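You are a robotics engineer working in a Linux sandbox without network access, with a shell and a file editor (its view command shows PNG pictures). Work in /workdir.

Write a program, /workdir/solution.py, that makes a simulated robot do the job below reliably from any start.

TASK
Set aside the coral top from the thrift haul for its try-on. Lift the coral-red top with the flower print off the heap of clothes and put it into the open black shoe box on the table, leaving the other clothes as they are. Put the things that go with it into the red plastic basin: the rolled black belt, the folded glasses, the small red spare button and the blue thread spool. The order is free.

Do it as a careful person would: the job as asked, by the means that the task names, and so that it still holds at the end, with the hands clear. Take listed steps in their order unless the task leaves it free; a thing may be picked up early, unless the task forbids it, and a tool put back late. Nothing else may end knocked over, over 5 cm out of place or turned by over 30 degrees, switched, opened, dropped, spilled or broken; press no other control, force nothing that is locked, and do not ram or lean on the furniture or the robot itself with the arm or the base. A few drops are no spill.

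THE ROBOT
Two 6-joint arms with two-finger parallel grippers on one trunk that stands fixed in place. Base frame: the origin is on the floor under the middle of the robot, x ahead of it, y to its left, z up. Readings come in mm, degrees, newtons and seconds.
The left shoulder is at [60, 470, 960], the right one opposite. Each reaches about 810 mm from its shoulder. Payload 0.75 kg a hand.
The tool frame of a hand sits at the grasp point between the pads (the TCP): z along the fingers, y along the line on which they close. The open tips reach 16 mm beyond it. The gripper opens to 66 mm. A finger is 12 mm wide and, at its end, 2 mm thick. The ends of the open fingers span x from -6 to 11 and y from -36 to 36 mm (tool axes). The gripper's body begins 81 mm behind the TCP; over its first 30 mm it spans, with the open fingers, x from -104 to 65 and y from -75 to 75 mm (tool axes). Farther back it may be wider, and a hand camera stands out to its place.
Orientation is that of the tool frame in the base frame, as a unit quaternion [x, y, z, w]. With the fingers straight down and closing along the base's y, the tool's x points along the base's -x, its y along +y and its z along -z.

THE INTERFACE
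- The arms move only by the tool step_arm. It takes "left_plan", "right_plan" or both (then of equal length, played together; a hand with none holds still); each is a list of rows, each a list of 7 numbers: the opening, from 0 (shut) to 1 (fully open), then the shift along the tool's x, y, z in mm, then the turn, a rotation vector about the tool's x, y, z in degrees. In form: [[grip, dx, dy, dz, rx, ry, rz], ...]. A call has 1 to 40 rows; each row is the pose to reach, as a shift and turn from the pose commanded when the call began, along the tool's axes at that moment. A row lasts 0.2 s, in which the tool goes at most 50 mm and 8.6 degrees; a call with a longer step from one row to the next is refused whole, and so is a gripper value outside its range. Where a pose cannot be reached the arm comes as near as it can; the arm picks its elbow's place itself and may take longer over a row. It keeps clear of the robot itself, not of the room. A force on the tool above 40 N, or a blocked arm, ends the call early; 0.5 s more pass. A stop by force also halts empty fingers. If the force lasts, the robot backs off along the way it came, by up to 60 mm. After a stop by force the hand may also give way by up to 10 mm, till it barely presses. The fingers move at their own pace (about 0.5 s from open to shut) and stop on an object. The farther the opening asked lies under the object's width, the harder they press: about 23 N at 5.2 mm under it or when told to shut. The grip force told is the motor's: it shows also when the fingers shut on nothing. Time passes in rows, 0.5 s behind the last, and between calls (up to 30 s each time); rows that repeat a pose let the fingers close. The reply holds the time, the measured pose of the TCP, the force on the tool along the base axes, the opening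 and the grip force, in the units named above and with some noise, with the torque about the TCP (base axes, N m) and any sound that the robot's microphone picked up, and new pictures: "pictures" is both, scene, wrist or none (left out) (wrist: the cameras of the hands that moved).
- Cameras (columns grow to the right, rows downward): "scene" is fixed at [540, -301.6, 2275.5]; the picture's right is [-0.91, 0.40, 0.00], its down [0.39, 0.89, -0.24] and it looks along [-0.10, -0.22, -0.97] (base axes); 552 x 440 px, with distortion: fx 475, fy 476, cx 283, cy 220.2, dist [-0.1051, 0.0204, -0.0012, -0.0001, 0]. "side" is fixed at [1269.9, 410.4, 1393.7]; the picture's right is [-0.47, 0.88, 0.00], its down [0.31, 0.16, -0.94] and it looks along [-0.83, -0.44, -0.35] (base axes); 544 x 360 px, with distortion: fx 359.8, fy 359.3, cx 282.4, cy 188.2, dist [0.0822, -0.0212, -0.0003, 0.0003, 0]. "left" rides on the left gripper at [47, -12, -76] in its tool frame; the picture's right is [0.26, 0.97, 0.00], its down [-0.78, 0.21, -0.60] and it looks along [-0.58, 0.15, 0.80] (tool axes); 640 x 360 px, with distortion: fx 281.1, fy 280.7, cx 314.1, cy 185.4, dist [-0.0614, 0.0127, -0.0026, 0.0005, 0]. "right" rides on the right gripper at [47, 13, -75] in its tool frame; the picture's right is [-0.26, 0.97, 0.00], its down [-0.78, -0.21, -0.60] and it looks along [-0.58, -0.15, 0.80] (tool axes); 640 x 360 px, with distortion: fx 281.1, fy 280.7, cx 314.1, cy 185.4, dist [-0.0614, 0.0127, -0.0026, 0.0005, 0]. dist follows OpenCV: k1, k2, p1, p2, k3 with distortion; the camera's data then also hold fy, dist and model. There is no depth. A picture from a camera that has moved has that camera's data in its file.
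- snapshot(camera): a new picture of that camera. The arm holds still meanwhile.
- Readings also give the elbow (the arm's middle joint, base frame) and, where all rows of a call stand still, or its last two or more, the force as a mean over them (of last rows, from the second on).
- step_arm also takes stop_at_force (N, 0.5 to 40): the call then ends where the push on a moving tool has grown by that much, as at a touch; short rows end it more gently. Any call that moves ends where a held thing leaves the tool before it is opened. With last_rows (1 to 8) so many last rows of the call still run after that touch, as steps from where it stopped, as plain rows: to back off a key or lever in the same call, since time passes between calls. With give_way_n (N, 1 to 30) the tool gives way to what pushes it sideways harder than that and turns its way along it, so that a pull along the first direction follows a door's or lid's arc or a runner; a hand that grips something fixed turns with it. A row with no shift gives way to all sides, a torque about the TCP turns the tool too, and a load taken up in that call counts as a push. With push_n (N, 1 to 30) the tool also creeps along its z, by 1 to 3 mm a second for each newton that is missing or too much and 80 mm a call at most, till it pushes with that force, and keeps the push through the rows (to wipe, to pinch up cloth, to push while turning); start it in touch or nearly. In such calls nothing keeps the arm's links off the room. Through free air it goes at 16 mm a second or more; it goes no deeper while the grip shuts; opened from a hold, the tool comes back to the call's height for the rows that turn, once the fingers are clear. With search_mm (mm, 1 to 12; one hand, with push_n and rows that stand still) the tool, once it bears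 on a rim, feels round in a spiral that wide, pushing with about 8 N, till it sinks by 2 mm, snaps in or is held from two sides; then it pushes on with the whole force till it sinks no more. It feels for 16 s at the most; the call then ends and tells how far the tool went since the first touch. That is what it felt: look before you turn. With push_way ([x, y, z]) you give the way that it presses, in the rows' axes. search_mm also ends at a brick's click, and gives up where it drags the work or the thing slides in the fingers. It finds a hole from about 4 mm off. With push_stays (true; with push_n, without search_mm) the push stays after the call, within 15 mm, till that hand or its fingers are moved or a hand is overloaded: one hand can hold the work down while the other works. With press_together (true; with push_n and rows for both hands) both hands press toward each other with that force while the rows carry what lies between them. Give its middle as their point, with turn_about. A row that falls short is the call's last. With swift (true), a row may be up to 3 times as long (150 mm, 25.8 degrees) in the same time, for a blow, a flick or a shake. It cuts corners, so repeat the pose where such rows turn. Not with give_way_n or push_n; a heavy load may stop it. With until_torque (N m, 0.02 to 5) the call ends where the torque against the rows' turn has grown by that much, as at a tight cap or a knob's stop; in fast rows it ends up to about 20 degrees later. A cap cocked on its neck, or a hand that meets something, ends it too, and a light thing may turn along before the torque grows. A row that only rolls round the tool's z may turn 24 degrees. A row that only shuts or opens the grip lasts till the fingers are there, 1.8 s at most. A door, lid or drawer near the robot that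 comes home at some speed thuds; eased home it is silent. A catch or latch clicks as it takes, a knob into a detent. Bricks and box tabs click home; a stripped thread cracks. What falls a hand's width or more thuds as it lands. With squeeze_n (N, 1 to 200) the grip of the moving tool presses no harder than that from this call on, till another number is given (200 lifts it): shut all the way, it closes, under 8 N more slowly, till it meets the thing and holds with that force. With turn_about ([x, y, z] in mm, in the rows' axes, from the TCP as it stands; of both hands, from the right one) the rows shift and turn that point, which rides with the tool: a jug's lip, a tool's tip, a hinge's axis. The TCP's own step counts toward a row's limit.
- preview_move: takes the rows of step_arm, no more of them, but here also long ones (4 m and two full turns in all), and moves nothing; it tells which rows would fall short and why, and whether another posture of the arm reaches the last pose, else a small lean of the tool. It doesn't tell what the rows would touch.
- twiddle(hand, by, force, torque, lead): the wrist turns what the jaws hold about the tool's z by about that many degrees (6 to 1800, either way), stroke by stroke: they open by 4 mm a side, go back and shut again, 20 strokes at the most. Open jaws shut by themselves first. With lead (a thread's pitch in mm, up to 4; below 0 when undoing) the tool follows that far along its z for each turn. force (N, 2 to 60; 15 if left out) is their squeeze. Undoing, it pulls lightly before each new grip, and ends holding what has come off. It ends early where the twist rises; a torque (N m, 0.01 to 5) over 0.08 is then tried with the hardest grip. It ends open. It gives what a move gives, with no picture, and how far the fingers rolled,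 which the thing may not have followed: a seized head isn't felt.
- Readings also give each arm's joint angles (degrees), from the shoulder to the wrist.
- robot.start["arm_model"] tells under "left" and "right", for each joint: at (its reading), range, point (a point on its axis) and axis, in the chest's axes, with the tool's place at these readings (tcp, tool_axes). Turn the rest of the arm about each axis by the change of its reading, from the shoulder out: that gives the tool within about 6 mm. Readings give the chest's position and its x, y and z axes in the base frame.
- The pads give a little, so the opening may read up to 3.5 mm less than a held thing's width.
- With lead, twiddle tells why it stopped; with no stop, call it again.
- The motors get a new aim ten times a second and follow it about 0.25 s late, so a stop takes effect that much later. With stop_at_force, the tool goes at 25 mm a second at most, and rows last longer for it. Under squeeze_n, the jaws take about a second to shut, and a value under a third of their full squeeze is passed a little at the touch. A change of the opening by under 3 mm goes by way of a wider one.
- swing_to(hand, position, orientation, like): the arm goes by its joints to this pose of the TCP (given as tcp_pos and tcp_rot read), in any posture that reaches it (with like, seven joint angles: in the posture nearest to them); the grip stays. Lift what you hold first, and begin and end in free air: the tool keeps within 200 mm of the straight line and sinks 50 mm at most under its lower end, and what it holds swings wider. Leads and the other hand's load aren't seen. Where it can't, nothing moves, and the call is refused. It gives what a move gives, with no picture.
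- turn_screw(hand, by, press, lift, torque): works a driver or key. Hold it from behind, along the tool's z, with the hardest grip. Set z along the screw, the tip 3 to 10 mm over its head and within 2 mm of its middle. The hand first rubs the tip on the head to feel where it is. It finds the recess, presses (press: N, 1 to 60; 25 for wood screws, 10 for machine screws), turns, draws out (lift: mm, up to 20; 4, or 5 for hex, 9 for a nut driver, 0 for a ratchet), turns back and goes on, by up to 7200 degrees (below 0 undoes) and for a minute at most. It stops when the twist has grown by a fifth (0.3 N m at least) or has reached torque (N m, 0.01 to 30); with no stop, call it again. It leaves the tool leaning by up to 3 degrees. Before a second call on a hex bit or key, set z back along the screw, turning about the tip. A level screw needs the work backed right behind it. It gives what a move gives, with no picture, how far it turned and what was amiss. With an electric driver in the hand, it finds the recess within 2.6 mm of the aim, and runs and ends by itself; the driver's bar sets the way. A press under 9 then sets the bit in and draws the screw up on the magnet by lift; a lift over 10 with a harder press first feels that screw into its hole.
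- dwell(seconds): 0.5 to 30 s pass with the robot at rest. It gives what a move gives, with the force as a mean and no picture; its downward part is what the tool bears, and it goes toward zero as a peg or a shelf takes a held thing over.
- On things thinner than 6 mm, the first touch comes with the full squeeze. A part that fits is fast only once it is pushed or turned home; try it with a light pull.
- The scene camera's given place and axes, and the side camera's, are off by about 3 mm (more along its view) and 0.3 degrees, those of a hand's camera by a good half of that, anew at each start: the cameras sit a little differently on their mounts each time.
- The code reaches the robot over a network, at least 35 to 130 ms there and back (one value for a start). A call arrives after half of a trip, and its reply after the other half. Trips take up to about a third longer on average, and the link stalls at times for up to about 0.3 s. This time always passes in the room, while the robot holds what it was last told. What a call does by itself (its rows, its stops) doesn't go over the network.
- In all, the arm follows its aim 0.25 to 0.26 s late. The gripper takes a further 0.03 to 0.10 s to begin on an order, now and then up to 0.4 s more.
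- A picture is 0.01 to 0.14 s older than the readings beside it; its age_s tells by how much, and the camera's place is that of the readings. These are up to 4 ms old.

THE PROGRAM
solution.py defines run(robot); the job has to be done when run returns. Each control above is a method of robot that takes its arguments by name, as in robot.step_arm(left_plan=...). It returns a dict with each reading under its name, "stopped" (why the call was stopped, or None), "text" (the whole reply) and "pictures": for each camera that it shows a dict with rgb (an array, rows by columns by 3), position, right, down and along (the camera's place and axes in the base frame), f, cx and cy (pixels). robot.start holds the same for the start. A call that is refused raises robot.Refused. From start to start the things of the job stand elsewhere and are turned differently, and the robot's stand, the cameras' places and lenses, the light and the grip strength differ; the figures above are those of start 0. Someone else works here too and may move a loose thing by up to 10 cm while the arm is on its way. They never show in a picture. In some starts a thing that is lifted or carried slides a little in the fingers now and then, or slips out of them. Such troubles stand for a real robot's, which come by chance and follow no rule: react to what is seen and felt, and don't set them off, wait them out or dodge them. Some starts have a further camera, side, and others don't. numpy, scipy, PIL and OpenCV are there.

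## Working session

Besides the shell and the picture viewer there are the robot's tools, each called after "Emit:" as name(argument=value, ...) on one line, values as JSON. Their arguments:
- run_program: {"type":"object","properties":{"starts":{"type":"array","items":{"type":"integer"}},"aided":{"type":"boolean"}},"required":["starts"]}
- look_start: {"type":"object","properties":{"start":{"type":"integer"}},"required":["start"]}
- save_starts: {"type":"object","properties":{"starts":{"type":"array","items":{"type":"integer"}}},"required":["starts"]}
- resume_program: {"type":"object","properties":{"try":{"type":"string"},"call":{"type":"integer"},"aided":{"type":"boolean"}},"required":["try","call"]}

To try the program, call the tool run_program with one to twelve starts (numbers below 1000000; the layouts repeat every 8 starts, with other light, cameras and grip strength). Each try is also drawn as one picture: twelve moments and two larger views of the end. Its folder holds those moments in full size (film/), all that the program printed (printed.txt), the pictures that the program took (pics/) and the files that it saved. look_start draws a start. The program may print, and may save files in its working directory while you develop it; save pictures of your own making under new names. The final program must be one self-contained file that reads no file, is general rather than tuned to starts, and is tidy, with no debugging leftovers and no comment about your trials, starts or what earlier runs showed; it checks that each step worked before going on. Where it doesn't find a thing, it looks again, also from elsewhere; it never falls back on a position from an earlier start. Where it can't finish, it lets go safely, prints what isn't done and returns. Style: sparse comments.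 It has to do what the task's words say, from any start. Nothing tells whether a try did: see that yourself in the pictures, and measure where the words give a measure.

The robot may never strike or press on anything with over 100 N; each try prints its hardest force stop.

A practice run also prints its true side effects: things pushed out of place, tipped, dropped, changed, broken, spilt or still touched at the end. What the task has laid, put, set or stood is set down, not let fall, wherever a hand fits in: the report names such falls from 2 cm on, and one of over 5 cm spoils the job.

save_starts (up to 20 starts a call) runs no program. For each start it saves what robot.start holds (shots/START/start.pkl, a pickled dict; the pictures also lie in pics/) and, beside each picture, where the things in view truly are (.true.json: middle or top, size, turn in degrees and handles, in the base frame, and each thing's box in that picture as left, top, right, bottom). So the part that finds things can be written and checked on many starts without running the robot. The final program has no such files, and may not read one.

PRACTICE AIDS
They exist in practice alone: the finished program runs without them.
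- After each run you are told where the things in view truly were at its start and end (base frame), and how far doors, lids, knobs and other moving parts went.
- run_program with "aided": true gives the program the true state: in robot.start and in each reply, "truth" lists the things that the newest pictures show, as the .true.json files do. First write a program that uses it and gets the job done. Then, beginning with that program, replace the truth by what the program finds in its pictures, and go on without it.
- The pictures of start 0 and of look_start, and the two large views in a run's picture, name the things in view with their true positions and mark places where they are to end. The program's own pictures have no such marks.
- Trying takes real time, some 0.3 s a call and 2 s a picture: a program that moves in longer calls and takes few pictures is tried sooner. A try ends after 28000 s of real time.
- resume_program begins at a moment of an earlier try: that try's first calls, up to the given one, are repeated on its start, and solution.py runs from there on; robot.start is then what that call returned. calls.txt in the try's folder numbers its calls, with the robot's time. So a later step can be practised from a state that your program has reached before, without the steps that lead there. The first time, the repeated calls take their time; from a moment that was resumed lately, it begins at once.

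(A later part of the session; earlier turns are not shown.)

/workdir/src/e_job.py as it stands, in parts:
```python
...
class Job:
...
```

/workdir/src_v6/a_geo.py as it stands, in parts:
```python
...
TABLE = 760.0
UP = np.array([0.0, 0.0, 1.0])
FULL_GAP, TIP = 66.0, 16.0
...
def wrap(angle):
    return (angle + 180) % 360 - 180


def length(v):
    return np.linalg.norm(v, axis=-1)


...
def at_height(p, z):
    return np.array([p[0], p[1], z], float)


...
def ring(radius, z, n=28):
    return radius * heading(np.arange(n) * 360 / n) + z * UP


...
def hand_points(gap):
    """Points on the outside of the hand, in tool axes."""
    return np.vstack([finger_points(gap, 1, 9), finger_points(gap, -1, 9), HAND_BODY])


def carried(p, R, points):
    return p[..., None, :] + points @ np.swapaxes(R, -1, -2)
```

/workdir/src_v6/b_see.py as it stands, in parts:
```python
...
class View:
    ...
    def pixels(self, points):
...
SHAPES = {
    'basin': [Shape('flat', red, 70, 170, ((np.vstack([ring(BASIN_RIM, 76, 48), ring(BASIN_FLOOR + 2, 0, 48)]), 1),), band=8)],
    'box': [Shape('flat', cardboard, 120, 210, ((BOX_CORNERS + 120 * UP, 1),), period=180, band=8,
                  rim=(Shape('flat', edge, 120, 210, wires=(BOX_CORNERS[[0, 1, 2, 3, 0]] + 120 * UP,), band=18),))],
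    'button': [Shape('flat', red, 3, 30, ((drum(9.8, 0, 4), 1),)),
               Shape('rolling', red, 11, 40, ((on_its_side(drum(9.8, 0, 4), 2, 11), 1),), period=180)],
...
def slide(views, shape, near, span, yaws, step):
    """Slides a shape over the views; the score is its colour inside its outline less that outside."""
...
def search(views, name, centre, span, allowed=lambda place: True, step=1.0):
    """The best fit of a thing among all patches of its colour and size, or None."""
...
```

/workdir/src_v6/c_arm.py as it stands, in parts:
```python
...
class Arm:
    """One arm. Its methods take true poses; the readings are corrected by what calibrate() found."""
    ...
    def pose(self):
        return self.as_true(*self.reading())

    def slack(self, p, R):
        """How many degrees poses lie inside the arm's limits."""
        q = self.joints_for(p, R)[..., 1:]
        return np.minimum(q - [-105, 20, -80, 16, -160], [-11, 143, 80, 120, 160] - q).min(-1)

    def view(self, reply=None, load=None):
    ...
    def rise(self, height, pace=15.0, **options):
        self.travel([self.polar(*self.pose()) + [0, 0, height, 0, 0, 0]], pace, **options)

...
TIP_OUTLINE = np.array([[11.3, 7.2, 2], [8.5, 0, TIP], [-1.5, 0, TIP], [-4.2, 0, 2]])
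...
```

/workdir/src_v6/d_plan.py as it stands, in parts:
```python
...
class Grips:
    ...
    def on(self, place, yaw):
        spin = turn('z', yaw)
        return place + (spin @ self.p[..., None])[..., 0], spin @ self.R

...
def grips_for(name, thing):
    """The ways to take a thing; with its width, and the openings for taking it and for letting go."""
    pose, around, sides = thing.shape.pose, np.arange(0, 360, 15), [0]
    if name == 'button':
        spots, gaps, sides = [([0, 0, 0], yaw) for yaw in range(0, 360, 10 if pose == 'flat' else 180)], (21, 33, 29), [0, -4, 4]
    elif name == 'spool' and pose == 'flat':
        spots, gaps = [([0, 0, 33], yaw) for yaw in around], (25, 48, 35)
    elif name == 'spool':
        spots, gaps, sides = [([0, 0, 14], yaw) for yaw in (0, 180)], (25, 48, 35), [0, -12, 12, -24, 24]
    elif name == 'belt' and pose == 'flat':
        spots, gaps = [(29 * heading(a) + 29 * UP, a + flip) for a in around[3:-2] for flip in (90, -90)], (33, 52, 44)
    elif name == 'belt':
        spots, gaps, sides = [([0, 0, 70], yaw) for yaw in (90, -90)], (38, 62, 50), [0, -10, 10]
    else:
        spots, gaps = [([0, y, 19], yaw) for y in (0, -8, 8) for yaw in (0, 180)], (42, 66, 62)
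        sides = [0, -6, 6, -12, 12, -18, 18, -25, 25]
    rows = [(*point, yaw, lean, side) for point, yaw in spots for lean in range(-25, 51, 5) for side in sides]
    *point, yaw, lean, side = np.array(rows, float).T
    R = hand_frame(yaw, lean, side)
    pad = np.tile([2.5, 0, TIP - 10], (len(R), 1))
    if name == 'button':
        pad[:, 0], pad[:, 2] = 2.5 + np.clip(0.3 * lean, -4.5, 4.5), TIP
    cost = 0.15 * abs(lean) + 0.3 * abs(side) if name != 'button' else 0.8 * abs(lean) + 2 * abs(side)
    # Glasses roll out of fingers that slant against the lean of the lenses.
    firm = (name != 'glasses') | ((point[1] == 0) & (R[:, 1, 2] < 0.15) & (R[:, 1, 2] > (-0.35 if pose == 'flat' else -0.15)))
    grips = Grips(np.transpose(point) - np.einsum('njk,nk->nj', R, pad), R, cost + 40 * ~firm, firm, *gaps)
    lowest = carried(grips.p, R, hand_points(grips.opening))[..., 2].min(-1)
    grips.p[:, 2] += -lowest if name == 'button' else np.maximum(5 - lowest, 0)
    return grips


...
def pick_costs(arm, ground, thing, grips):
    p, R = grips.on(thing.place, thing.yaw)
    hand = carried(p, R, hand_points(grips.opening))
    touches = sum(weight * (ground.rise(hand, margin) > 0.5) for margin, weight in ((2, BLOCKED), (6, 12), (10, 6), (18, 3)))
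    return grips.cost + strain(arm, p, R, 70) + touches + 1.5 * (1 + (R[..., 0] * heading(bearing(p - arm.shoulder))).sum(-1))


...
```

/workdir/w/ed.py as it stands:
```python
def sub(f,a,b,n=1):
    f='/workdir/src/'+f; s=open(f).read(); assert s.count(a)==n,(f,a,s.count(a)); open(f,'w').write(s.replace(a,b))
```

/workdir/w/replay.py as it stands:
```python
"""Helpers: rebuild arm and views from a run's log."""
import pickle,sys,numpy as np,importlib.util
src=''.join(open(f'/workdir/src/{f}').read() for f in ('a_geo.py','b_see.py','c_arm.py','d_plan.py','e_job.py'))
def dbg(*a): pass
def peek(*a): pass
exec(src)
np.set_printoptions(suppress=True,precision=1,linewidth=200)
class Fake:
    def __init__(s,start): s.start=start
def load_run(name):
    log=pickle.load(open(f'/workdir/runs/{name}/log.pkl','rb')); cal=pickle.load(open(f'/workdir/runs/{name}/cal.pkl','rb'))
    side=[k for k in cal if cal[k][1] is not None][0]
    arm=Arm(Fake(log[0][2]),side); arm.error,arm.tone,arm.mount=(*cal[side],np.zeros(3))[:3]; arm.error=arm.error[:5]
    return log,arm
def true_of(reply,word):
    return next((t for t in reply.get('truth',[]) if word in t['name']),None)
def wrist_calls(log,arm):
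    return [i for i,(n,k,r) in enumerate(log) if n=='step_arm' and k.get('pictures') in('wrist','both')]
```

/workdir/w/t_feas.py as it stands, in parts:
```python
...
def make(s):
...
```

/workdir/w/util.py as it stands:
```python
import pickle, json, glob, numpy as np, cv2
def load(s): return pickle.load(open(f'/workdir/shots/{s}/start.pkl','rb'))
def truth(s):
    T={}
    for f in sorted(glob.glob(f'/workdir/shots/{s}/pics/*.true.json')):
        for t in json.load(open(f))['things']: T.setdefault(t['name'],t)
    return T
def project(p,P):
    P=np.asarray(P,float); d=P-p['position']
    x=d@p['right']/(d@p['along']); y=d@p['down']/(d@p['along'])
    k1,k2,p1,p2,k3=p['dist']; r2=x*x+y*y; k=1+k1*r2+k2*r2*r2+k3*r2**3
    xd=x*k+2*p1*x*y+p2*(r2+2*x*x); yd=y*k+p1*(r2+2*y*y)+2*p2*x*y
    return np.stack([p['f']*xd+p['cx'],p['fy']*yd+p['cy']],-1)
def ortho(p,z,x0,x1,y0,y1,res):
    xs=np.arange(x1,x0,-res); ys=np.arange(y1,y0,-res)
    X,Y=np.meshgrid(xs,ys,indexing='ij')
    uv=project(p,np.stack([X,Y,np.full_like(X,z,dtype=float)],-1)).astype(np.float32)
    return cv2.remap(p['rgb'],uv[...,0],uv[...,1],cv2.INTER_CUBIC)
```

```bash
cd /workdir; tail -12 solution.py | cut -c1-150; head -1 runs/022_start8/out.txt; for s in 8 40 56; do echo == $s; awk '/^inspect button/{f=1} /^top /{f=0} f' runs/022_start$s/out.txt | grep -v 'still\|snap' | cut -c1-170 | head -62; done
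```

```text
    except Exception:
        dbg(_tb.format_exc()); print(_tb.format_exc()[-600:])
    _pk.dump(_LOG, open('log.pkl', 'wb'))
    _pk.dump({k: (a.error, a.tone, a.mount) for k, a in ARMS.items()}, open('cal.pkl', 'wb'))
VARIANTS = {}
DO_TOP = 0
def _only(self):
    for _ in range(3):
        if 'button' not in self.contents: self.attempt(self.pick, 'button')
        for step in (self.set_down, self.set_down, self.set_down, self.put_back):
            if self.held: self.attempt(step, 'button')
Job.fill_basin = _only
variant {}
== 8
inspect button [ 657.1 -654.7  760. ] 0 flat 0.8077069 2.0
  #15 n19 t60 p=658,-653,811 miss=1.8,-0.5,1.1 lag=2,-0,2 F=8,-1,4 g=33.0/0  
check [-0.2  1.3  0. ] 0.81654525 1.0
  #16 n3 t61 p=655,-652,802 miss=-0.6,0.3,-0.8 lag=1,-0,1 F=12,-3,3 g=33.0/0  
  #17 n4 t63 p=660,-653,801 miss=4.5,-0.5,7.2 lag=1,-0,2 F=1,-0,4 g=33.0/0  
  #18 n3 t64 p=656,-653,794 miss=-0.1,-0.1,-1.1 lag=2,-0,1 F=-7,1,4 g=33.0/0  
  #19 n3 t65 p=655,-651,784 miss=-0.7,1.1,-0.9 lag=1,1,-0 F=6,-0,4 g=33.0/0  
  #20 n2 t66 p=654,-651,781 miss= lag=0,1,-1 F=-18,2,4 g=33.0/0  
  #21 n2 t67 p=654,-651,780 miss= lag=-0,1,0 F=-20,3,6 g=33.0/0  
  #22 n2 t68 p=655,-651,779 miss= lag=1,1,2 F=4,1,7 g=33.3/1  
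touch [-0.8  1.2  0. ]
  #23 n1 t69 p=657,-651,779 miss= lag=3,2,2 F=4,-0,0 g=21.0/3  STOP stopped in row 1 (right hand): the held thing left the tool; the commanded pose is now the measured on
  #24 n1 t71 p=657,-650,780 miss= lag=0,0,0 F=3,0,0 g=33.0/0  
  #25 n2 t72 p=657,-650,779 miss= lag=0,0,3 F=3,1,2 g=33.3/2  
touch [1.2 2.1 0.2]
  #26 n1 t73 p=657,-650,780 miss= lag=-0,0,3 F=-22,2,1 g=20.4/0  STOP stopped in row 1 (right hand): the held thing left the tool; the commanded pose is now the measured 
  #27 n1 t74 p=656,-650,780 miss= lag=-1,0,-0 F=-22,2,2 g=33.3/0  
  #28 n2 t75 p=657,-651,781 miss= lag=0,-0,4 F=-30,4,3 g=33.3/0  
touch [1.1 1.8 2.2]
  #29 n1 t76 p=657,-651,782 miss= lag=1,-0,4 F=-24,3,2 g=20.4/0  
  #30 n1 t77 p=657,-651,782 miss= lag=0,-0,5 F=1,-0,1 g=33.3/0  
button: the fingers do not feel it
  #31 n1 t78 p=657,-651,781 miss= lag=-0,-0,4 F=-19,2,0 g=47.4/0  
  #32 n13 t82 p=657,-651,914 miss=0.3,-0.1,2.8 lag=-1,0,-4 F=-24,4,-5 g=47.4/0  
  #33 n0 t82 p=647,-649,897 miss= lag= F=38,-6,1 g=47.4/0  
  #34 n2 t84 p=646,-649,912 miss=-0.4,-0.1,5.0 lag=-3,-0,-31 F=-11,1,-7 g=47.4/0  
  #35 n16 t87 p=579,-610,903 miss=-2.4,0.8,-2.4 lag=-3,2,-26 F=16,-3,-3 g=66.0/0  
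  #36 n8 t90 p=582,-651,902 miss=-1.5,1.5,-3.3 lag=-3,3,-8 F=-27,10,-3 g=66.0/0  
inspect button [ 658.2 -659.7  760. ] 0 flat 0.80768365 2.0
  #38 n19 t94 p=654,-657,803 miss=-2.9,-0.3,-6.9 lag=-4,-0,-8 F=-20,1,3 g=33.0/0  
check [-0.4  2.   0. ] 0.7897297 1.0
  #39 n3 t96 p=656,-656,792 miss=-0.6,0.2,-2.4 lag=-6,-0,-11 F=-31,3,4 g=33.0/0  
  #40 n2 t96 p=659,-656,784 miss=2.2,0.3,-0.9 lag=-4,0,-11 F=12,-2,2 g=33.0/0  
  #41 n2 t97 p=659,-656,782 miss= lag=-4,0,-11 F=15,-3,1 g=33.0/0  
  #42 n2 t98 p=659,-655,781 miss= lag=-4,0,-9 F=-12,2,4 g=33.0/0  
  #43 n2 t99 p=659,-656,780 miss= lag=-4,0,-8 F=-10,2,6 g=33.0/0  
touch [2.1 0.3 0.7]
  #44 n1 t100 p=660,-655,779 miss= lag=-4,1,-9 F=-33,4,6 g=21.3/3  
at grip [3.  0.7 0.2]
   PEEK before grip button:[663, -658, 762] y91.0 t2 z[760.0, 764.0]
  #46 n1 t102 p=660,-655,779 miss= lag=-3,0,-9 F=-17,1,4 g=21.0/6  
   PEEK gripped button:[663, -658, 762] y91.0 t2 z[760.0, 764.0]
  #48 n6 t104 p=658,-655,819 miss=-1.8,0.2,-5.8 lag=-9,1,-38 F=0,-1,-8 g=21.0/6  
   PEEK lifted button:[661, -658, 801] y91.0 t2 z[799.0, 803.0]
plan button pick 1.5 [-17.5 626.3 781.3 -22.6 -11.4 -70.9] total 1.5 release [40.  0.  5.] [-26.6 612.  786.3  18.1 -17.6  38.1]
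  #50 n25 t110 p=606,-743,882 miss=-1.0,0.8,0.3 lag=-2,3,-28 F=14,-10,-3 g=21.0/6  
  #53 n4 t111 p=606,-743,851 miss=-1.4,0.8,-1.3 lag=-1,3,-4 F=6,-4,6 g=21.0/6  
  #54 n3 t112 p=606,-743,837 miss=-1.6,0.2,-3.0 lag=-1,2,-5 F=6,-4,5 g=21.0/6  
  #55 n3 t113 p=608,-744,827 miss=0.4,-0.3,-0.2 lag=-1,2,-5 F=5,-1,5 g=21.0/6  
  #56 n3 t114 p=606,-743,814 miss=-1.3,0.2,-2.4 lag=-1,2,-5 F=6,-4,4 g=21.0/6  
  #57 n3 t116 p=605,-745,802 miss=-1.9,-1.7,-2.5 lag=-4,1,-8 F=-11,6,3 g=21.0/6  
  #58 n3 t117 p=609,-745,795 miss=1.3,-1.8,0.2 lag=-2,-1,-7 F=7,-6,4 g=21.0/6  
  #59 n3 t118 p=607,-743,789 miss=-0.1,0.3,2.4 lag=-2,-1,-4 F=5,-3,5 g=21.0/6  
  #60 n2 t119 p=606,-742,784 miss=-1.3,1.4,-2.4 lag=-5,2,-7 F=-16,10,6 g=21.0/6  
release [-1.3  1.4 -2.4] 0.0 [ 607.8 -742.4  765. ]
   PEEK down button:[608, -740, 766] y-169.0 t3 z[764.0, 769.0] basin:[573, -743, 798] y-135.0 t0 z[760.0, 836.0]
  #62 n1 t122 p=607,-742,784 miss= lag=-4,2,-7 F=-5,5,1 g=28.8/0  
  #63 n10 t124 p=604,-742,853 miss=-2.4,0.4,-6.0 lag=-7,3,-36 F=-3,2,-8 g=28.8/0  
   PEEK left button:[609, -740, 766] y-169.0 t0 z[764.0, 768.0] basin:[573, -743, 798] y-135.0 t0 z[760.0, 836.0]
  #66 n28 t131 p=118,-878,1067 miss=-0.1,0.5,-2.7 lag=2,-3,-14 F=3,-16,6 g=66.0/0  
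  #67 n8 t133 p=-1,-876,1070 miss=0.7,1.8,0.2 lag=1,-1,-16 F=1,-3,-4 g=66.0/0  
  #68 n6 t135 p=57,-922,1065 miss=-1.1,0.9,-5.3 lag=-2,2,-7 F=-1,16,-8 g=66.0/0  
== 40
inspect button [ 657.4 -654.6  760. ] 0 flat 0.7742869 2.0
  #18 n22 t68 p=657,-654,811 miss=0.5,-1.6,1.4 lag=0,-2,2 F=0,-0,5 g=33.0/0  
check [-0.4  1.5  0. ] 0.7955599 1.0
  #19 n3 t69 p=656,-651,802 miss=0.3,0.8,-0.4 lag=0,-1,1 F=10,-2,3 g=33.0/0  
  #20 n3 t70 p=656,-651,794 miss=0.4,1.4,0.5 lag=1,1,1 F=2,-1,4 g=33.0/0  
  #21 n4 t72 p=657,-651,785 miss=1.2,1.5,0.1 lag=-2,3,-4 F=-19,3,4 g=33.0/0  
  #22 n2 t73 p=657,-650,781 miss= lag=-3,3,-5 F=-30,4,5 g=33.0/0  
  #23 n2 t74 p=657,-651,779 miss= lag=-3,3,-5 F=-30,6,5 g=33.0/0  
  #24 n2 t75 p=658,-651,779 miss= lag=-2,3,-3 F=-20,3,6 g=33.1/1  
touch [ 1.5  1.5 -0.1]
  #25 n1 t76 p=659,-652,779 miss= lag=-0,2,-3 F=18,-1,-1 g=20.0/0  STOP stopped in row 1 (right hand): the held thing left the tool; the commanded pose is now the measure
  #26 n1 t78 p=660,-652,779 miss= lag=0,0,0 F=-2,2,1 g=33.0/0  
  #27 n2 t79 p=660,-652,780 miss= lag=1,0,3 F=18,-1,2 g=33.3/1  
touch [4.1 0.6 0.3]
  #28 n1 t80 p=660,-651,779 miss= lag=1,1,2 F=-8,2,2 g=20.2/0  
  #29 n1 t81 p=661,-651,780 miss= lag=2,1,3 F=15,-2,0 g=33.0/0  
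  #30 n2 t82 p=661,-651,780 miss= lag=2,1,6 F=-33,5,4 g=33.3/0  
touch [5.  1.2 0.7]
  #31 n1 t83 p=661,-651,780 miss= lag=2,1,6 F=-25,4,4 g=20.2/0  
  #32 n1 t85 p=661,-651,780 miss= lag=2,1,6 F=15,-2,-1 g=33.3/0  
button: the fingers do not feel it
  #33 n1 t86 p=662,-651,780 miss= lag=2,1,6 F=2,0,-0 g=47.0/0  
  #34 n13 t90 p=662,-651,924 miss=0.1,0.4,14.2 lag=-1,2,6 F=-31,5,-5 g=47.2/0  
  #35 n0 t90 p=652,-649,907 miss= lag= F=23,-4,-2 g=47.2/0  
  #36 n3 t92 p=651,-648,912 miss=-0.3,1.2,-4.5 lag=-1,-0,-11 F=-35,5,-3 g=47.2/0  
  #37 n16 t95 p=579,-609,905 miss=-2.4,1.0,-0.1 lag=-3,2,-24 F=27,-7,-0 g=65.9/0  
  #38 n8 t98 p=584,-652,902 miss=-0.0,1.3,-3.4 lag=-1,3,-9 F=-28,9,-4 g=65.9/0  
  #40 n15 t102 p=430,-599,988 miss=0.7,0.7,-2.3 lag=3,2,-13 F=16,-6,4 g=65.9/0  
  #41 n9 t104 p=371,-704,994 miss=-2.0,0.6,4.0 lag=-1,1,-13 F=11,-8,2 g=65.9/0  
basin anew [-0.5  0.6  0. ] 0.54144895 2.1863613
inspect button [ 661.3 -662.1  760. ] 0 flat 0.76851344 2.0
  #43 n22 t109 p=659,-659,801 miss=-1.6,0.1,-9.4 lag=-2,-0,-9 F=8,-0,4 g=33.0/0  
check [-0.2  1.6  0. ] 0.7895552 1.0
  #44 n3 t111 p=658,-658,791 miss=-1.9,0.3,-1.6 lag=-6,-0,-11 F=-24,3,4 g=33.0/0  
  #45 n2 t112 p=660,-658,784 miss=0.0,0.8,-1.3 lag=-7,1,-12 F=-17,2,4 g=33.0/0  
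  #46 n2 t112 p=661,-658,782 miss= lag=-6,0,-11 F=-32,4,5 g=33.0/0  
  #47 n2 t114 p=661,-658,781 miss= lag=-6,1,-10 F=-28,3,5 g=33.0/0  
  #48 n2 t114 p=662,-658,779 miss= lag=-5,0,-9 F=-32,4,6 g=33.3/1  
touch [1.6 0.6 0.1]
  #49 n1 t116 p=664,-657,779 miss= lag=-2,1,-9 F=18,-1,0 g=21.1/2  STOP stopped in row 1 (right hand): the held thing left the tool; the commanded pose is now the measure
  #50 n1 t118 p=665,-656,779 miss= lag=1,0,0 F=15,-3,-1 g=32.8/0  
  #51 n2 t119 p=665,-656,779 miss= lag=1,1,3 F=-20,2,2 g=33.0/0  
touch [5.3 2.1 0.2]
  #52 n1 t120 p=666,-656,780 miss= lag=2,0,3 F=12,-2,1 g=19.8/0  
  #53 n1 t121 p=666,-656,780 miss= lag=1,1,4 F=-9,1,0 g=33.0/0  
  #54 n2 t122 p=667,-656,779 miss= lag=2,1,6 F=23,-1,3 g=33.3/1  
touch [6.4 2.1 0.5]
  #55 n1 t123 p=667,-656,779 miss= lag=2,1,5 F=15,-0,3 g=20.3/0  
  #56 n1 t125 p=668,-655,780 miss= lag=3,2,6 F=-5,1,0 g=33.3/0  
button: the fingers do not feel it
  #57 n1 t126 p=669,-654,780 miss= lag=4,2,7 F=-4,0,0 g=47.0/0  
  #58 n12 t129 p=670,-656,931 miss=2.0,-1.8,20.8 lag=1,1,-10 F=-13,1,-6 g=47.2/0  
  #59 n0 t130 p=660,-654,914 miss= lag= F=38,-5,1 g=47.2/0  
  #60 n3 t131 p=660,-654,922 miss=-0.6,0.5,-2.1 lag=-2,-0,-11 F=-34,4,-4 g=47.2/0  
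  #61 n16 t135 p=584,-615,904 miss=-2.0,1.9,-1.4 lag=-2,3,-25 F=6,-1,-4 g=65.9/0  
  #62 n8 t137 p=580,-658,901 miss=-2.2,-0.6,-3.9 lag=-3,2,-10 F=-27,11,-4 g=65.9/0  
inspect button [ 667.4 -668.9  760. ] 0 flat 0.771049 1.9935465
button: the hand has no way to it
  #64 n1 t138 p=580,-659,901 miss= lag=-3,1,-10 F=-24,9,-4 g=65.9/0  
  #65 n3 t140 p=581,-659,913 miss=0.9,-0.0,2.2 lag=-2,2,-27 F=-6,2,-7 g=65.9/0  
  #67 n30 t146 p=122,-874,1067 miss=-0.3,-0.5,-3.3 lag=1,-4,-14 F=2,-16,6 g=65.9/0  
  #68 n8 t149 p=2,-872,1072 miss=-0.6,1.7,1.9 lag=-1,-2,-15 F=-1,-8,0 g=65.9/0  
== 56
inspect button [ 657.6 -654.3  760. ] 0 flat 0.8072483 2.0
  #15 n19 t61 p=661,-652,815 miss=4.4,0.2,5.3 lag=3,0,4 F=8,-1,5 g=32.9/0  
check [ 0.1 -0.4  0. ] 0.82964265 1.0
  #16 n3 t62 p=653,-652,799 miss=-3.2,0.0,-6.2 lag=-1,0,-4 F=-16,1,1 g=32.9/0  
  #17 n4 t63 p=661,-653,800 miss=4.3,-0.7,7.9 lag=-0,0,-1 F=-33,4,3 g=32.9/0  
  #18 n3 t64 p=657,-653,796 miss=0.8,-0.1,1.6 lag=2,0,1 F=-16,2,3 g=32.9/0  
  #19 n3 t66 p=657,-653,788 miss=0.7,-0.2,3.0 lag=2,0,4 F=3,-1,5 g=32.9/0  
  #20 n2 t67 p=657,-652,786 miss=0.5,0.1,0.7 lag=3,0,4 F=9,-1,4 g=32.9/0  
  #21 n2 t68 p=656,-652,783 miss= lag=2,0,4 F=9,-2,4 g=32.9/0  
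  #22 n2 t69 p=655,-652,780 miss= lag=1,0,3 F=-4,0,6 g=32.9/0  
  #23 n2 t70 p=656,-652,779 miss= lag=2,0,5 F=12,-1,8 g=33.7/2  
touch [-0.6  0.4  0.1]
  #24 n1 t71 p=657,-652,779 miss= lag=2,1,5 F=15,-1,8 g=21.1/5  
at grip [ 0.1  0.6 -0.1]
   PEEK before grip button:[658, -655, 764] y93.0 t10 z[760.0, 767.0]
  #26 n1 t73 p=656,-652,779 miss= lag=2,1,5 F=-8,2,7 g=20.7/6  
   PEEK gripped button:[658, -655, 764] y93.0 t10 z[760.0, 767.0]
  #28 n7 t74 p=656,-651,796 miss=-0.3,1.3,-28.1 lag=-6,4,-58 F=15,-2,2 g=10.0/0  STOP stopped in row 5 (right hand): the held thing left the tool; the commanded pose is n
button: stopped in row 5 (right hand): the held thing left the tool; the commanded pose is now the measured one
  #29 n1 t76 p=656,-651,797 miss= lag=-0,-0,1 F=-5,0,1 g=30.0/0  
  #30 n12 t78 p=652,-651,934 miss=0.3,-1.5,6.6 lag=-1,-2,-24 F=4,-1,-8 g=30.0/0  
  #31 n0 t79 p=642,-649,918 miss= lag= F=39,-5,2 g=30.0/0  
  #32 n3 t81 p=640,-649,922 miss=-2.1,0.2,-5.4 lag=-3,-0,-12 F=-35,4,-6 g=30.0/0  
  #33 n16 t84 p=579,-606,902 miss=-1.0,0.4,-2.5 lag=-2,2,-26 F=28,-7,1 g=65.9/0  
  #34 n8 t87 p=583,-647,900 miss=-2.0,2.8,-4.9 lag=-3,4,-10 F=-27,10,-3 g=65.9/0  
inspect button [ 657.3 -654.6  760. ] 0 flat 0.8151525 2.0
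  #36 n19 t91 p=655,-653,805 miss=-1.5,0.1,-5.1 lag=-2,0,-6 F=7,-2,4 g=32.9/0  
check [ 0.2 -0.6  0. ] 0.82333744 1.0
  #37 n3 t92 p=654,-652,790 miss=-2.5,0.5,-5.4 lag=-6,1,-12 F=-29,4,4 g=32.9/0  
  #38 n2 t94 p=657,-653,787 miss=0.9,-0.2,1.6 lag=-5,1,-10 F=-19,4,4 g=32.9/0  
  #39 n2 t94 p=657,-653,783 miss= lag=-6,1,-11 F=-31,5,4 g=32.9/0  
  #40 n2 t95 p=658,-653,783 miss= lag=-5,1,-8 F=-11,2,4 g=32.9/0  
  #41 n2 t96 p=658,-653,781 miss= lag=-4,1,-8 F=-10,3,5 g=32.9/0  
  #42 n2 t97 p=658,-653,780 miss= lag=-4,1,-7 F=-35,6,7 g=33.3/2  
touch [ 2.  -0.2  0.7]
  #43 n1 t99 p=659,-653,779 miss= lag=-3,1,-7 F=20,-3,5 g=21.1/4  
at grip [ 3.2 -0.2 -0.1]
   PEEK before grip button:[661, -654, 762] y92.0 t2 z[760.0, 764.0]
  #45 n1 t100 p=659,-653,779 miss= lag=-3,1,-7 F=4,0,6 g=21.1/6  
   PEEK gripped button:[661, -654, 762] y92.0 t2 z[760.0, 764.0]
  #47 n6 t102 p=656,-652,815 miss=-3.6,0.7,-8.9 lag=-9,2,-39 F=-6,1,-8 g=21.1/6  
   PEEK lifted button:[657, -653, 798] y92.0 t1 z[796.0, 800.0]
plan button pick 1.5 [-17.4 625.  780.8 -17.8  -9.8 -71.2] total 1.5 release [ 32. -24.   5.] [-28.9 617.5 785.8  -3.4 -20.1 -19.7]
  #49 n16 t106 p=600,-767,881 miss=-0.2,1.6,-0.0 lag=-2,4,-30 F=27,-14,-2 g=21.1/6  
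  #52 n4 t107 p=600,-769,852 miss=-0.7,-0.0,0.1 lag=-1,2,-4 F=6,-2,6 g=21.1/6  
  #53 n3 t109 p=598,-768,837 miss=-2.1,0.8,-3.4 lag=-1,2,-5 F=2,-1,5 g=21.1/6  
  #54 n3 t110 p=599,-771,827 miss=-1.1,-2.3,-0.2 lag=-2,1,-5 F=3,-2,6 g=21.1/6  
  #55 n3 t111 p=600,-770,817 miss=-0.5,-1.5,0.1 lag=-2,-1,-5 F=6,-3,6 g=21.1/6  
  #56 n3 t112 p=601,-769,805 miss=0.8,-0.1,-1.2 lag=-3,-0,-6 F=0,-1,4 g=21.1/6  
  #57 n3 t113 p=601,-769,796 miss=0.3,0.1,0.4 lag=-4,0,-6 F=1,-0,5 g=21.1/6  
  #58 n3 t114 p=601,-770,786 miss=0.5,-1.4,0.5 lag=-3,-1,-5 F=7,-4,5 g=21.1/6  
release [ 0.5 -1.4  0.5] 0.0 [ 599.9 -766.7  765. ]
   PEEK down button:[602, -768, 768] y133.0 t9 z[764.0, 772.0] basin:[573, -743, 798] y-135.0 t0 z[760.0, 836.0]
  #60 n1 t116 p=601,-770,786 miss= lag=-3,-1,-6 F=2,-1,0 g=28.9/0  
  #61 n10 t118 p=597,-768,853 miss=-4.1,1.8,-7.9 lag=-9,2,-37 F=-4,2,-9 g=28.9/0  
   PEEK left button:[603, -768, 766] y133.0 t0 z[764.0, 768.0] basin:[573, -743, 798] y-135.0 t0 z[760.0, 836.0]
  #64 n29 t125 p=124,-876,1069 miss=1.7,1.5,-1.2 lag=3,-2,-12 F=4,-15,6 g=65.9/0  
  #65 n9 t128 p=2,-877,1070 miss=-0.3,1.9,-0.4 lag=0,-1,-13 F=-0,-9,3 g=65.9/0  
  #66 n8 t130 p=62,-921,1065 miss=-1.0,1.7,-5.2 lag=-2,3,-7 F=-0,16,-8 g=65.9/0  
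```

```bash
cd /workdir && cat > w/btn_geo.py <<'EOF'
import pickle, sys, glob, re, numpy as np, cv2
src=''.join(open('src/'+f).read() for f in ('a_geo.py','b_see.py','c_arm.py','d_plan.py'))
exec(src)
np.set_printoptions(suppress=True, precision=1, linewidth=200)
class Rb: pass
tiles=[]
for d in sorted(glob.glob('runs/02[01]_start*')):
    try: L=open(d+'/out.txt').read().split('\n'); log=None
    except: continue
    for i,l in enumerate(L):
        if 'PEEK before grip button' in l:
            n=int(re.search(r'#(\d+)',L[i-1]).group(1))
            if log is None:
                log=pickle.load(open(d+'/log.pkl','rb')); cal=pickle.load(open(d+'/cal.pkl','rb'))
            side=log[n][1]['camera']; rb=Rb(); rb.start=log[0][2]
            arm=Arm(rb,side); arm.error,arm.tone,arm.mount=cal[side]
            k=n
            while log[k][0]=='snapshot': k-=1
            arm.reply={**log[k][2],'pictures':log[n][2]['pictures']}
            p,R=arm.pose(); v=arm.view()
            near=at_height(p+R@[2.5,0,16],TABLE)
            f=slide([v],SHAPES['button'][0],near,12,[0],0.5)
            fw=-R[:,0]*[1,1,0]; fw/=length(fw)
            corner=p+R@[8.5,0,16]
            ok='FAIL' if any(x.startswith('button: ') for x in L[i:i+9]) else 'ok'
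            lean=np.degrees(np.arctan2(-R[2,0],-R[2,2])); sd=np.degrees(np.arcsin(R[2,1]))
            print(d[5:],ok,'lean %.0f side %.0f'%(lean,sd),'ahead of corner %.1f'%((f.place-corner)@fw),'across %.1f'%((f.place-corner)@R[:,1]),'corner z %.1f'%(corner[2]-TABLE),'%.2f'%f.score)
            if d[9:] in ('start40','start56','start48','start37'):
                im=cv2.resize(v.rgb.astype(np.uint8),None,fx=5,fy=5,interpolation=cv2.INTER_CUBIC)
                for s in (1,-1):
                    uv=v.pixels(p+((TIP_OUTLINE+[0,arm.gap/2,0])*[1,s,1])@R.T)
                    cv2.polylines(im,[np.round(uv*5+2).astype(np.int32)],False,(0,255,0),1)
                for z in (0,4):
                    uv=v.pixels(f.place+ring(10.7,z)); cv2.polylines(im,[np.round(uv*5+2).astype(np.int32)],True,(0,255,255),1)
                tiles.append(im[70*5:160*5,252*5:364*5])
cv2.imwrite('w/btn_geo.png',cv2.cvtColor(np.vstack([np.hstack(tiles[:3]),np.hstack(tiles[3:6])]),cv2.COLOR_RGB2BGR))
EOF
python3 w/btn_geo.py
```

```text
020_start32 FAIL lean 35 side -0 ahead of corner 1.7 across -0.4 corner z 1.7 0.53
021_start36 ok lean 0 side 0 ahead of corner 4.4 across -0.4 corner z -0.2 0.90
021_start37 ok lean 20 side 0 ahead of corner 1.4 across 1.0 corner z -0.0 0.88
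021_start38 ok lean 0 side 0 ahead of corner 5.0 across -0.7 corner z -0.6 0.90
021_start39 ok lean 10 side -4 ahead of corner 12.2 across -4.9 corner z 1.8 0.20
021_start40 FAIL lean 30 side 3 ahead of corner 2.4 across 1.4 corner z 1.9 0.80
021_start40 ok lean 40 side -1 ahead of corner -1.3 across 2.0 corner z 0.0 0.46
021_start41 ok lean -0 side -0 ahead of corner 7.5 across 0.1 corner z 0.5 0.92
021_start42 ok lean 0 side -0 ahead of corner 5.7 across 0.2 corner z -0.7 0.90
021_start45 ok lean 20 side 0 ahead of corner 0.6 across 1.4 corner z 0.3 0.87
021_start47 ok lean 10 side -3 ahead of corner 4.2 across -1.3 corner z 1.8 0.70
021_start48 ok lean 30 side 3 ahead of corner -0.6 across 0.3 corner z 1.9 0.80
021_start50 ok lean 0 side 0 ahead of corner 5.7 across -0.1 corner z -0.3 0.89
021_start56 FAIL lean 30 side 3 ahead of corner 1.4 across 1.1 corner z 1.4 0.82
021_start56 ok lean 35 side 4 ahead of corner 1.6 across -0.3 corner z 1.7 0.58
```

View /workdir/w/btn_geo.png

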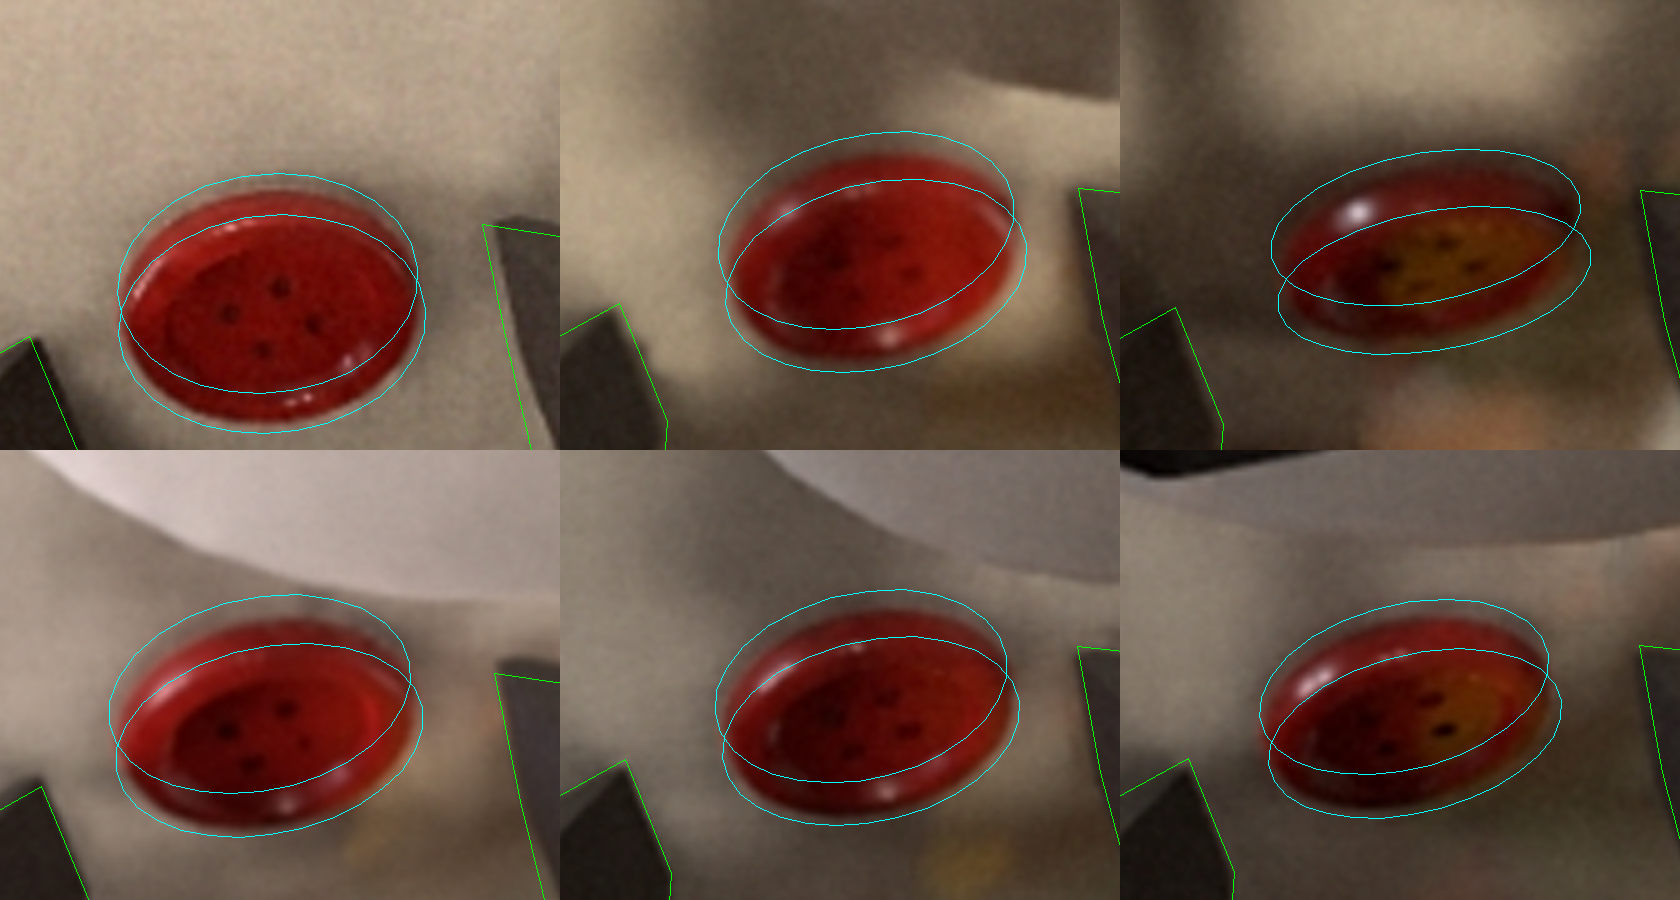

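```bash
cd /workdir && cat w/t_feas.py | head -50
```

```text
import sys,time; sys.path.insert(0,'/workdir/w')
import replay
from replay import *
from util import load,truth
from multiprocessing import Pool
KEY=(('button','button'),('belt','rolled belt'),('spool','thread spool'),('glasses','folded glasses'))
def make(s):
    st=load(s); T=truth(s); f=Fake(st); f.Refused=KeyError; f.snapshot=lambda camera: st
    job=Job(f); at=lambda n: at_height(T[n]['centre'],760)
    job.basin=Thing(SHAPES['basin'][0],at('red plastic basin')); job.box=Thing(SHAPES['box'][0],at('shoe box'),T['shoe box']['yaw'])
    job.heap=at('coral print fleece top'); job.fruit=find_fruit(job.without_vessels([job.scene()])[0],job.basin.place,job.heap)
    job.arm=min(job.arms,key=lambda a:apart(a.shoulder,job.basin.place)); job.outward=bearing(job.basin.place-job.arm.shoulder)
    job.way=np.sign(wrap(job.outward-bearing(job.heap-job.arm.shoulder)))
    for n,k in KEY:
        if k in T: job.lying[n]=Thing(SHAPES[n][0],at(k),T[k]['yaw'])
    return job
def moved(job,name,count,seed=0):
    rng=np.random.default_rng(seed); th=job.lying[name]; full=job.ground(name); full.maps[0][full.maps[0]>TABLE+100]*=1
    g=Ground(job.arm.shoulder); g.add(job.basin.points(ring(BASIN_RIM,76))); g.add(job.box.points(BOX_CORNERS+120*UP))
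    if job.fruit is not None: g.add(at_height(job.fruit.mean(0),0)+ring(140,TABLE+122))
    for n,t in job.lying.items():
        if n!=name: g.add(t.points(t.body()))
    out=[]
    while len(out)<count:
        t=replace(th,place=th.place+rng.uniform(40,100)*heading(rng.uniform(0,360)))
        if g.rise(t.points(t.body()*[1,1,0]),10)<=0.5: out.append(t)
    return out
def one(a):
    s,name=a; cv2.setNumThreads(1); job=make(s)
    if name not in job.lying: return f'{s} {name} -'
    ts=moved(job,name,40); job.lying={}; ground=job.ground(); g=grips_for(name,ts[0]); bad=[]; soft=0
    for t in ts:
        c=pick_costs(job.arm,ground,t,g)
        if c.min()>=BLOCKED: bad.append(f"({apart(t.place,job.arm.shoulder):.0f},{apart(t.place,job.basin.place):.0f})")
        elif not g.firm[c.argmin()]: soft+=1
    return f'{s} {name} no way {len(bad)}/40 drag {soft} (r,basin): '+' '.join(bad[:9])
if __name__=='__main__':
    with Pool(2) as p: print('\n'.join(p.map(one,[(s,n) for n in sys.argv[1:] for s in (0,9,10,3,12,5,14,7)],1)))
```

```bash
cd /workdir && ./build.sh a_geo.py b_see.py c_arm.py d_plan.py e_job.py && head -20 w/replay.py && cat > w/t_btn2.py <<'EOF'
from t_feas import *
for s in (0,5,7):
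    job=make(s); t=job.lying['button']; g=grips_for('button',t)
    rows=np.array([(yaw,lean,side) for yaw in range(0,360,10) for lean in range(-25,51,5) for side in (0,-4,4)])
    for label,ground in (('all',job.ground('button')),):
        c=pick_costs(job.arm,ground,t,g); p,R=g.on(t.place,t.yaw)
        sl=np.minimum(job.arm.slack(p,R),job.arm.slack(p+70*UP,R))
        print(s,label,t.place,job.outward)
        for i in np.argsort(c)[:14]: print('  yaw',round(wrap(rows[i,0]+t.yaw)),rows[i,1:],'cost %.1f own %.1f slack %.1f'%(c[i],g.cost[i],sl[i]),'clear',[int(ground.rise(carried(p[i],R[i],hand_points(33)),m)>0.5) for m in (2,6,10,18)])
    job.lying={}; ground=job.ground(); c=pick_costs(job.arm,ground,t,g)
    print(' alone')
    for i in np.argsort(c)[:6]: print('  yaw',round(wrap(rows[i,0]+t.yaw)),rows[i,1:],'cost %.1f own %.1f slack %.1f'%(c[i],g.cost[i],sl[i]),'clear',[int(ground.rise(carried(p[i],R[i],hand_points(33)),m)>0.5) for m in (2,6,10,18)])
EOF
cd w && python3 t_btn2.py
```

```text
built
"""Helpers: rebuild arm and views from a run's log."""
import pickle,sys,numpy as np,importlib.util
src=''.join(open(f'/workdir/src/{f}').read() for f in ('a_geo.py','b_see.py','c_arm.py','d_plan.py','e_job.py'))
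def dbg(*a): pass
def peek(*a): pass
exec(src)
np.set_printoptions(suppress=True,precision=1,linewidth=200)
class Fake:
    def __init__(s,start): s.start=start
def load_run(name):
    log=pickle.load(open(f'/workdir/runs/{name}/log.pkl','rb')); cal=pickle.load(open(f'/workdir/runs/{name}/cal.pkl','rb'))
    side=[k for k in cal if cal[k][1] is not None][0]
    arm=Arm(Fake(log[0][2]),side); arm.error,arm.tone,arm.mount=(*cal[side],np.zeros(3))[:3]; arm.error=arm.error[:5]
    return log,arm
def true_of(reply,word):
    return next((t for t in reply.get('truth',[]) if word in t['name']),None)
def wrist_calls(log,arm):
    return [i for i,(n,k,r) in enumerate(log) if n=='step_arm' and k.get('pictures') in('wrist','both')]
0 all [ 659. -653.  760.] -28.037694045256995
  yaw -81 [35  0] cost 41.9 own 28.0 slack 2.3 clear [0, 0, 1, 1]
  yaw -91 [30  4] cost 46.7 own 32.0 slack 0.6 clear [0, 0, 1, 1]
  yaw -81 [35  4] cost 48.1 own 36.0 slack 6.8 clear [0, 0, 1, 1]
  yaw -81 [30  0] cost 50.1 own 24.0 slack 1.6 clear [0, 1, 1, 1]
  yaw -91 [35  4] cost 50.8 own 36.0 slack 0.3 clear [0, 0, 1, 1]
  yaw -71 [30 -4] cost 57.4 own 32.0 slack 2.7 clear [0, 1, 1, 1]
  yaw -71 [35 -4] cost 60.9 own 36.0 slack 4.2 clear [0, 1, 1, 1]
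  yaw -81 [40  4] cost 64.2 own 40.0 slack 6.6 clear [0, 1, 1, 1]
  yaw -21 [15  0] cost 1034.9 own 12.0 slack 7.5 clear [1, 1, 1, 1]
  yaw -11 [15  0] cost 1034.9 own 12.0 slack 7.4 clear [1, 1, 1, 1]
  yaw -31 [15  0] cost 1035.1 own 12.0 slack 7.0 clear [1, 1, 1, 1]
  yaw -1 [15  0] cost 1035.2 own 12.0 slack 6.8 clear [1, 1, 1, 1]
  yaw -41 [15  0] cost 1035.6 own 12.0 slack 6.0 clear [1, 1, 1, 1]
  yaw 9 [15  0] cost 1035.7 own 12.0 slack 5.7 clear [1, 1, 1, 1]
 alone
  yaw -81 [40  0] cost 39.9 own 32.0 slack 2.4 clear [0, 0, 0, 1]
  yaw -81 [35  0] cost 41.9 own 28.0 slack 2.3 clear [0, 0, 1, 1]
  yaw -71 [40  0] cost 43.3 own 32.0 slack 8.4 clear [0, 0, 1, 1]
  yaw -81 [45  0] cost 44.1 own 36.0 slack 2.0 clear [0, 0, 0, 1]
  yaw -91 [35  4] cost 44.8 own 36.0 slack 0.3 clear [0, 0, 0, 1]
  yaw -91 [30  4] cost 46.7 own 32.0 slack 0.6 clear [0, 0, 1, 1]
5 all [ 523. -615.  760.] -28.020289155413888
  yaw -113 [20  0] cost 20.6 own 16.0 slack 24.3 clear [0, 0, 0, 1]
  yaw -103 [25  0] cost 24.4 own 20.0 slack 25.1 clear [0, 0, 0, 1]
  yaw -113 [25  0] cost 24.6 own 20.0 slack 22.8 clear [0, 0, 0, 1]
  yaw -123 [25  0] cost 24.9 own 20.0 slack 20.4 clear [0, 0, 0, 1]
  yaw -113 [30  0] cost 25.6 own 24.0 slack 21.1 clear [0, 0, 0, 0]
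  yaw -123 [20  0] cost 26.9 own 16.0 slack 22.4 clear [0, 0, 1, 1]
  yaw -103 [30  0] cost 28.4 own 24.0 slack 23.9 clear [0, 0, 0, 1]
  yaw -123 [30  0] cost 28.9 own 24.0 slack 18.2 clear [0, 0, 0, 1]
  yaw -123 [20  4] cost 28.9 own 24.0 slack 24.8 clear [0, 0, 0, 1]
  yaw -133 [30  0] cost 29.1 own 24.0 slack 15.3 clear [0, 0, 0, 1]
  yaw -103 [35  0] cost 29.4 own 28.0 slack 22.3 clear [0, 0, 0, 0]
  yaw -113 [35  0] cost 29.6 own 28.0 slack 19.1 clear [0, 0, 0, 0]
  yaw -113 [25  4] cost 29.6 own 28.0 slack 25.2 clear [0, 0, 0, 0]
  yaw -123 [35  0] cost 29.8 own 28.0 slack 15.8 clear [0, 0, 0, 0]
 alone
  yaw -113 [20  0] cost 20.6 own 16.0 slack 24.3 clear [0, 0, 0, 1]
  yaw -103 [25  0] cost 24.4 own 20.0 slack 25.1 clear [0, 0, 0, 1]
  yaw -113 [25  0] cost 24.6 own 20.0 slack 22.8 clear [0, 0, 0, 1]
  yaw -123 [25  0] cost 24.9 own 20.0 slack 20.4 clear [0, 0, 0, 1]
  yaw -113 [30  0] cost 25.6 own 24.0 slack 21.1 clear [0, 0, 0, 0]
  yaw -123 [20  0] cost 26.9 own 16.0 slack 22.4 clear [0, 0, 1, 1]
7 all [ 656. -637.  760.] -28.03362582980515
  yaw -77 [25  0] cost 26.8 own 20.0 slack 4.6 clear [0, 0, 0, 1]
  yaw 103 [-25   0] cost 28.0 own 20.0 slack 4.9 clear [0, 0, 0, 1]
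  yaw -77 [20  0] cost 29.7 own 16.0 slack 2.4 clear [0, 0, 1, 1]
  yaw 43 [10 -4] cost 30.1 own 16.0 slack 1.0 clear [0, 0, 1, 1]
  yaw -77 [30  0] cost 30.4 own 24.0 slack 5.7 clear [0, 0, 0, 1]
  yaw 103 [-20   0] cost 30.7 own 16.0 slack 3.3 clear [0, 0, 1, 1]
  yaw -137 [-10   4] cost 30.7 own 16.0 slack 3.5 clear [0, 0, 1, 1]
  yaw 93 [-20  -4] cost 32.0 own 24.0 slack 4.3 clear [0, 0, 0, 1]
  yaw 53 [15 -4] cost 33.7 own 20.0 slack 2.8 clear [0, 0, 1, 1]
  yaw -67 [30  0] cost 34.5 own 24.0 slack 10.0 clear [0, 0, 1, 1]
  yaw 93 [-15  -4] cost 34.9 own 20.0 slack 2.2 clear [0, 0, 1, 1]
  yaw -87 [25  4] cost 34.9 own 28.0 slack 4.8 clear [0, 0, 0, 1]
  yaw 93 [-25  -4] cost 35.8 own 28.0 slack 4.9 clear [0, 0, 0, 1]
  yaw -87 [30  4] cost 35.9 own 32.0 slack 5.0 clear [0, 0, 0, 0]
 alone
  yaw -77 [25  0] cost 26.8 own 20.0 slack 4.6 clear [0, 0, 0, 1]
  yaw 103 [-25   0] cost 28.0 own 20.0 slack 4.9 clear [0, 0, 0, 1]
  yaw -77 [20  0] cost 29.7 own 16.0 slack 2.4 clear [0, 0, 1, 1]
  yaw 43 [10 -4] cost 30.1 own 16.0 slack 1.0 clear [0, 0, 1, 1]
  yaw -77 [30  0] cost 30.4 own 24.0 slack 5.7 clear [0, 0, 0, 1]
  yaw 103 [-20   0] cost 30.7 own 16.0 slack 3.3 clear [0, 0, 1, 1]
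```

```bash
cd /workdir && python3 - <<'EOF'
import sys; sys.path.insert(0,'w')
from ed import sub
sub('d_plan.py', "for yaw in range(0, 360, 10 if pose == 'flat' else 180)]", "for yaw in range(0, 360, 5 if pose == 'flat' else 180)]")
sub('d_plan.py', "2.5 + np.clip(0.3 * lean, -4.5, 4.5), TIP", "3.2 + np.clip(0.22 * lean, -5.6, 5.6), TIP")
sub('d_plan.py', "0.8 * abs(lean) + 2 * abs(side)", "0.8 * abs(lean) + (2 + 0.2 * abs(lean)) * abs(side)")
sub('e_job.py', """        for _ in range(3):
            if held_up or""", """        for _ in range(2):
            if held_up or""")
EOF
cat >> src/var.py <<'EOF'
Job.fill_box = lambda self: None
EOF
cd w && sed -i 's/range(0,360,10)/range(0,360,5)/; s/\[:14\]/[:4]/; s/\[:6\]/[:2]/' t_btn2.py && time python3 t_btn2.py; cd ..; ./build.sh a_geo.py b_see.py c_arm.py d_plan.py e_job.py dbg.py var.py
```

```text
0 all [ 659. -653.  760.] -28.037694045256995
  yaw -81 [30  0] cost 50.2 own 24.0 slack 1.4 clear [0, 1, 1, 1]
  yaw -76 [35  0] cost 52.6 own 28.0 slack 5.2 clear [0, 1, 1, 1]
  yaw -81 [35  0] cost 53.9 own 28.0 slack 2.1 clear [0, 1, 1, 1]
  yaw -76 [40  0] cost 56.5 own 32.0 slack 5.5 clear [0, 1, 1, 1]
 alone
  yaw -81 [35  0] cost 41.9 own 28.0 slack 2.1 clear [0, 0, 1, 1]
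  yaw -81 [45  0] cost 44.1 own 36.0 slack 1.9 clear [0, 0, 0, 1]
5 all [ 523. -615.  760.] -28.020289155413888
  yaw -113 [20  0] cost 20.6 own 16.0 slack 24.3 clear [0, 0, 0, 1]
  yaw -118 [20  0] cost 20.8 own 16.0 slack 23.4 clear [0, 0, 0, 1]
  yaw -108 [25  0] cost 24.5 own 20.0 slack 24.0 clear [0, 0, 0, 1]
  yaw -113 [25  0] cost 24.6 own 20.0 slack 22.9 clear [0, 0, 0, 1]
 alone
  yaw -113 [20  0] cost 20.6 own 16.0 slack 24.3 clear [0, 0, 0, 1]
  yaw -118 [20  0] cost 20.8 own 16.0 slack 23.4 clear [0, 0, 0, 1]
7 all [ 656. -637.  760.] -28.03362582980515
  yaw 103 [-25   0] cost 28.0 own 20.0 slack 4.9 clear [0, 0, 0, 1]
  yaw -82 [25  0] cost 28.0 own 20.0 slack 1.8 clear [0, 0, 0, 1]
  yaw 98 [-25   0] cost 29.0 own 20.0 slack 2.2 clear [0, 0, 0, 1]
  yaw -72 [30  0] cost 29.4 own 24.0 slack 7.8 clear [0, 0, 0, 1]
 alone
  yaw 103 [-25   0] cost 28.0 own 20.0 slack 4.9 clear [0, 0, 0, 1]
  yaw -82 [25  0] cost 28.0 own 20.0 slack 1.8 clear [0, 0, 0, 1]
built
real	0m1.522s
user	0m1.538s
sys	0m0.169s
```

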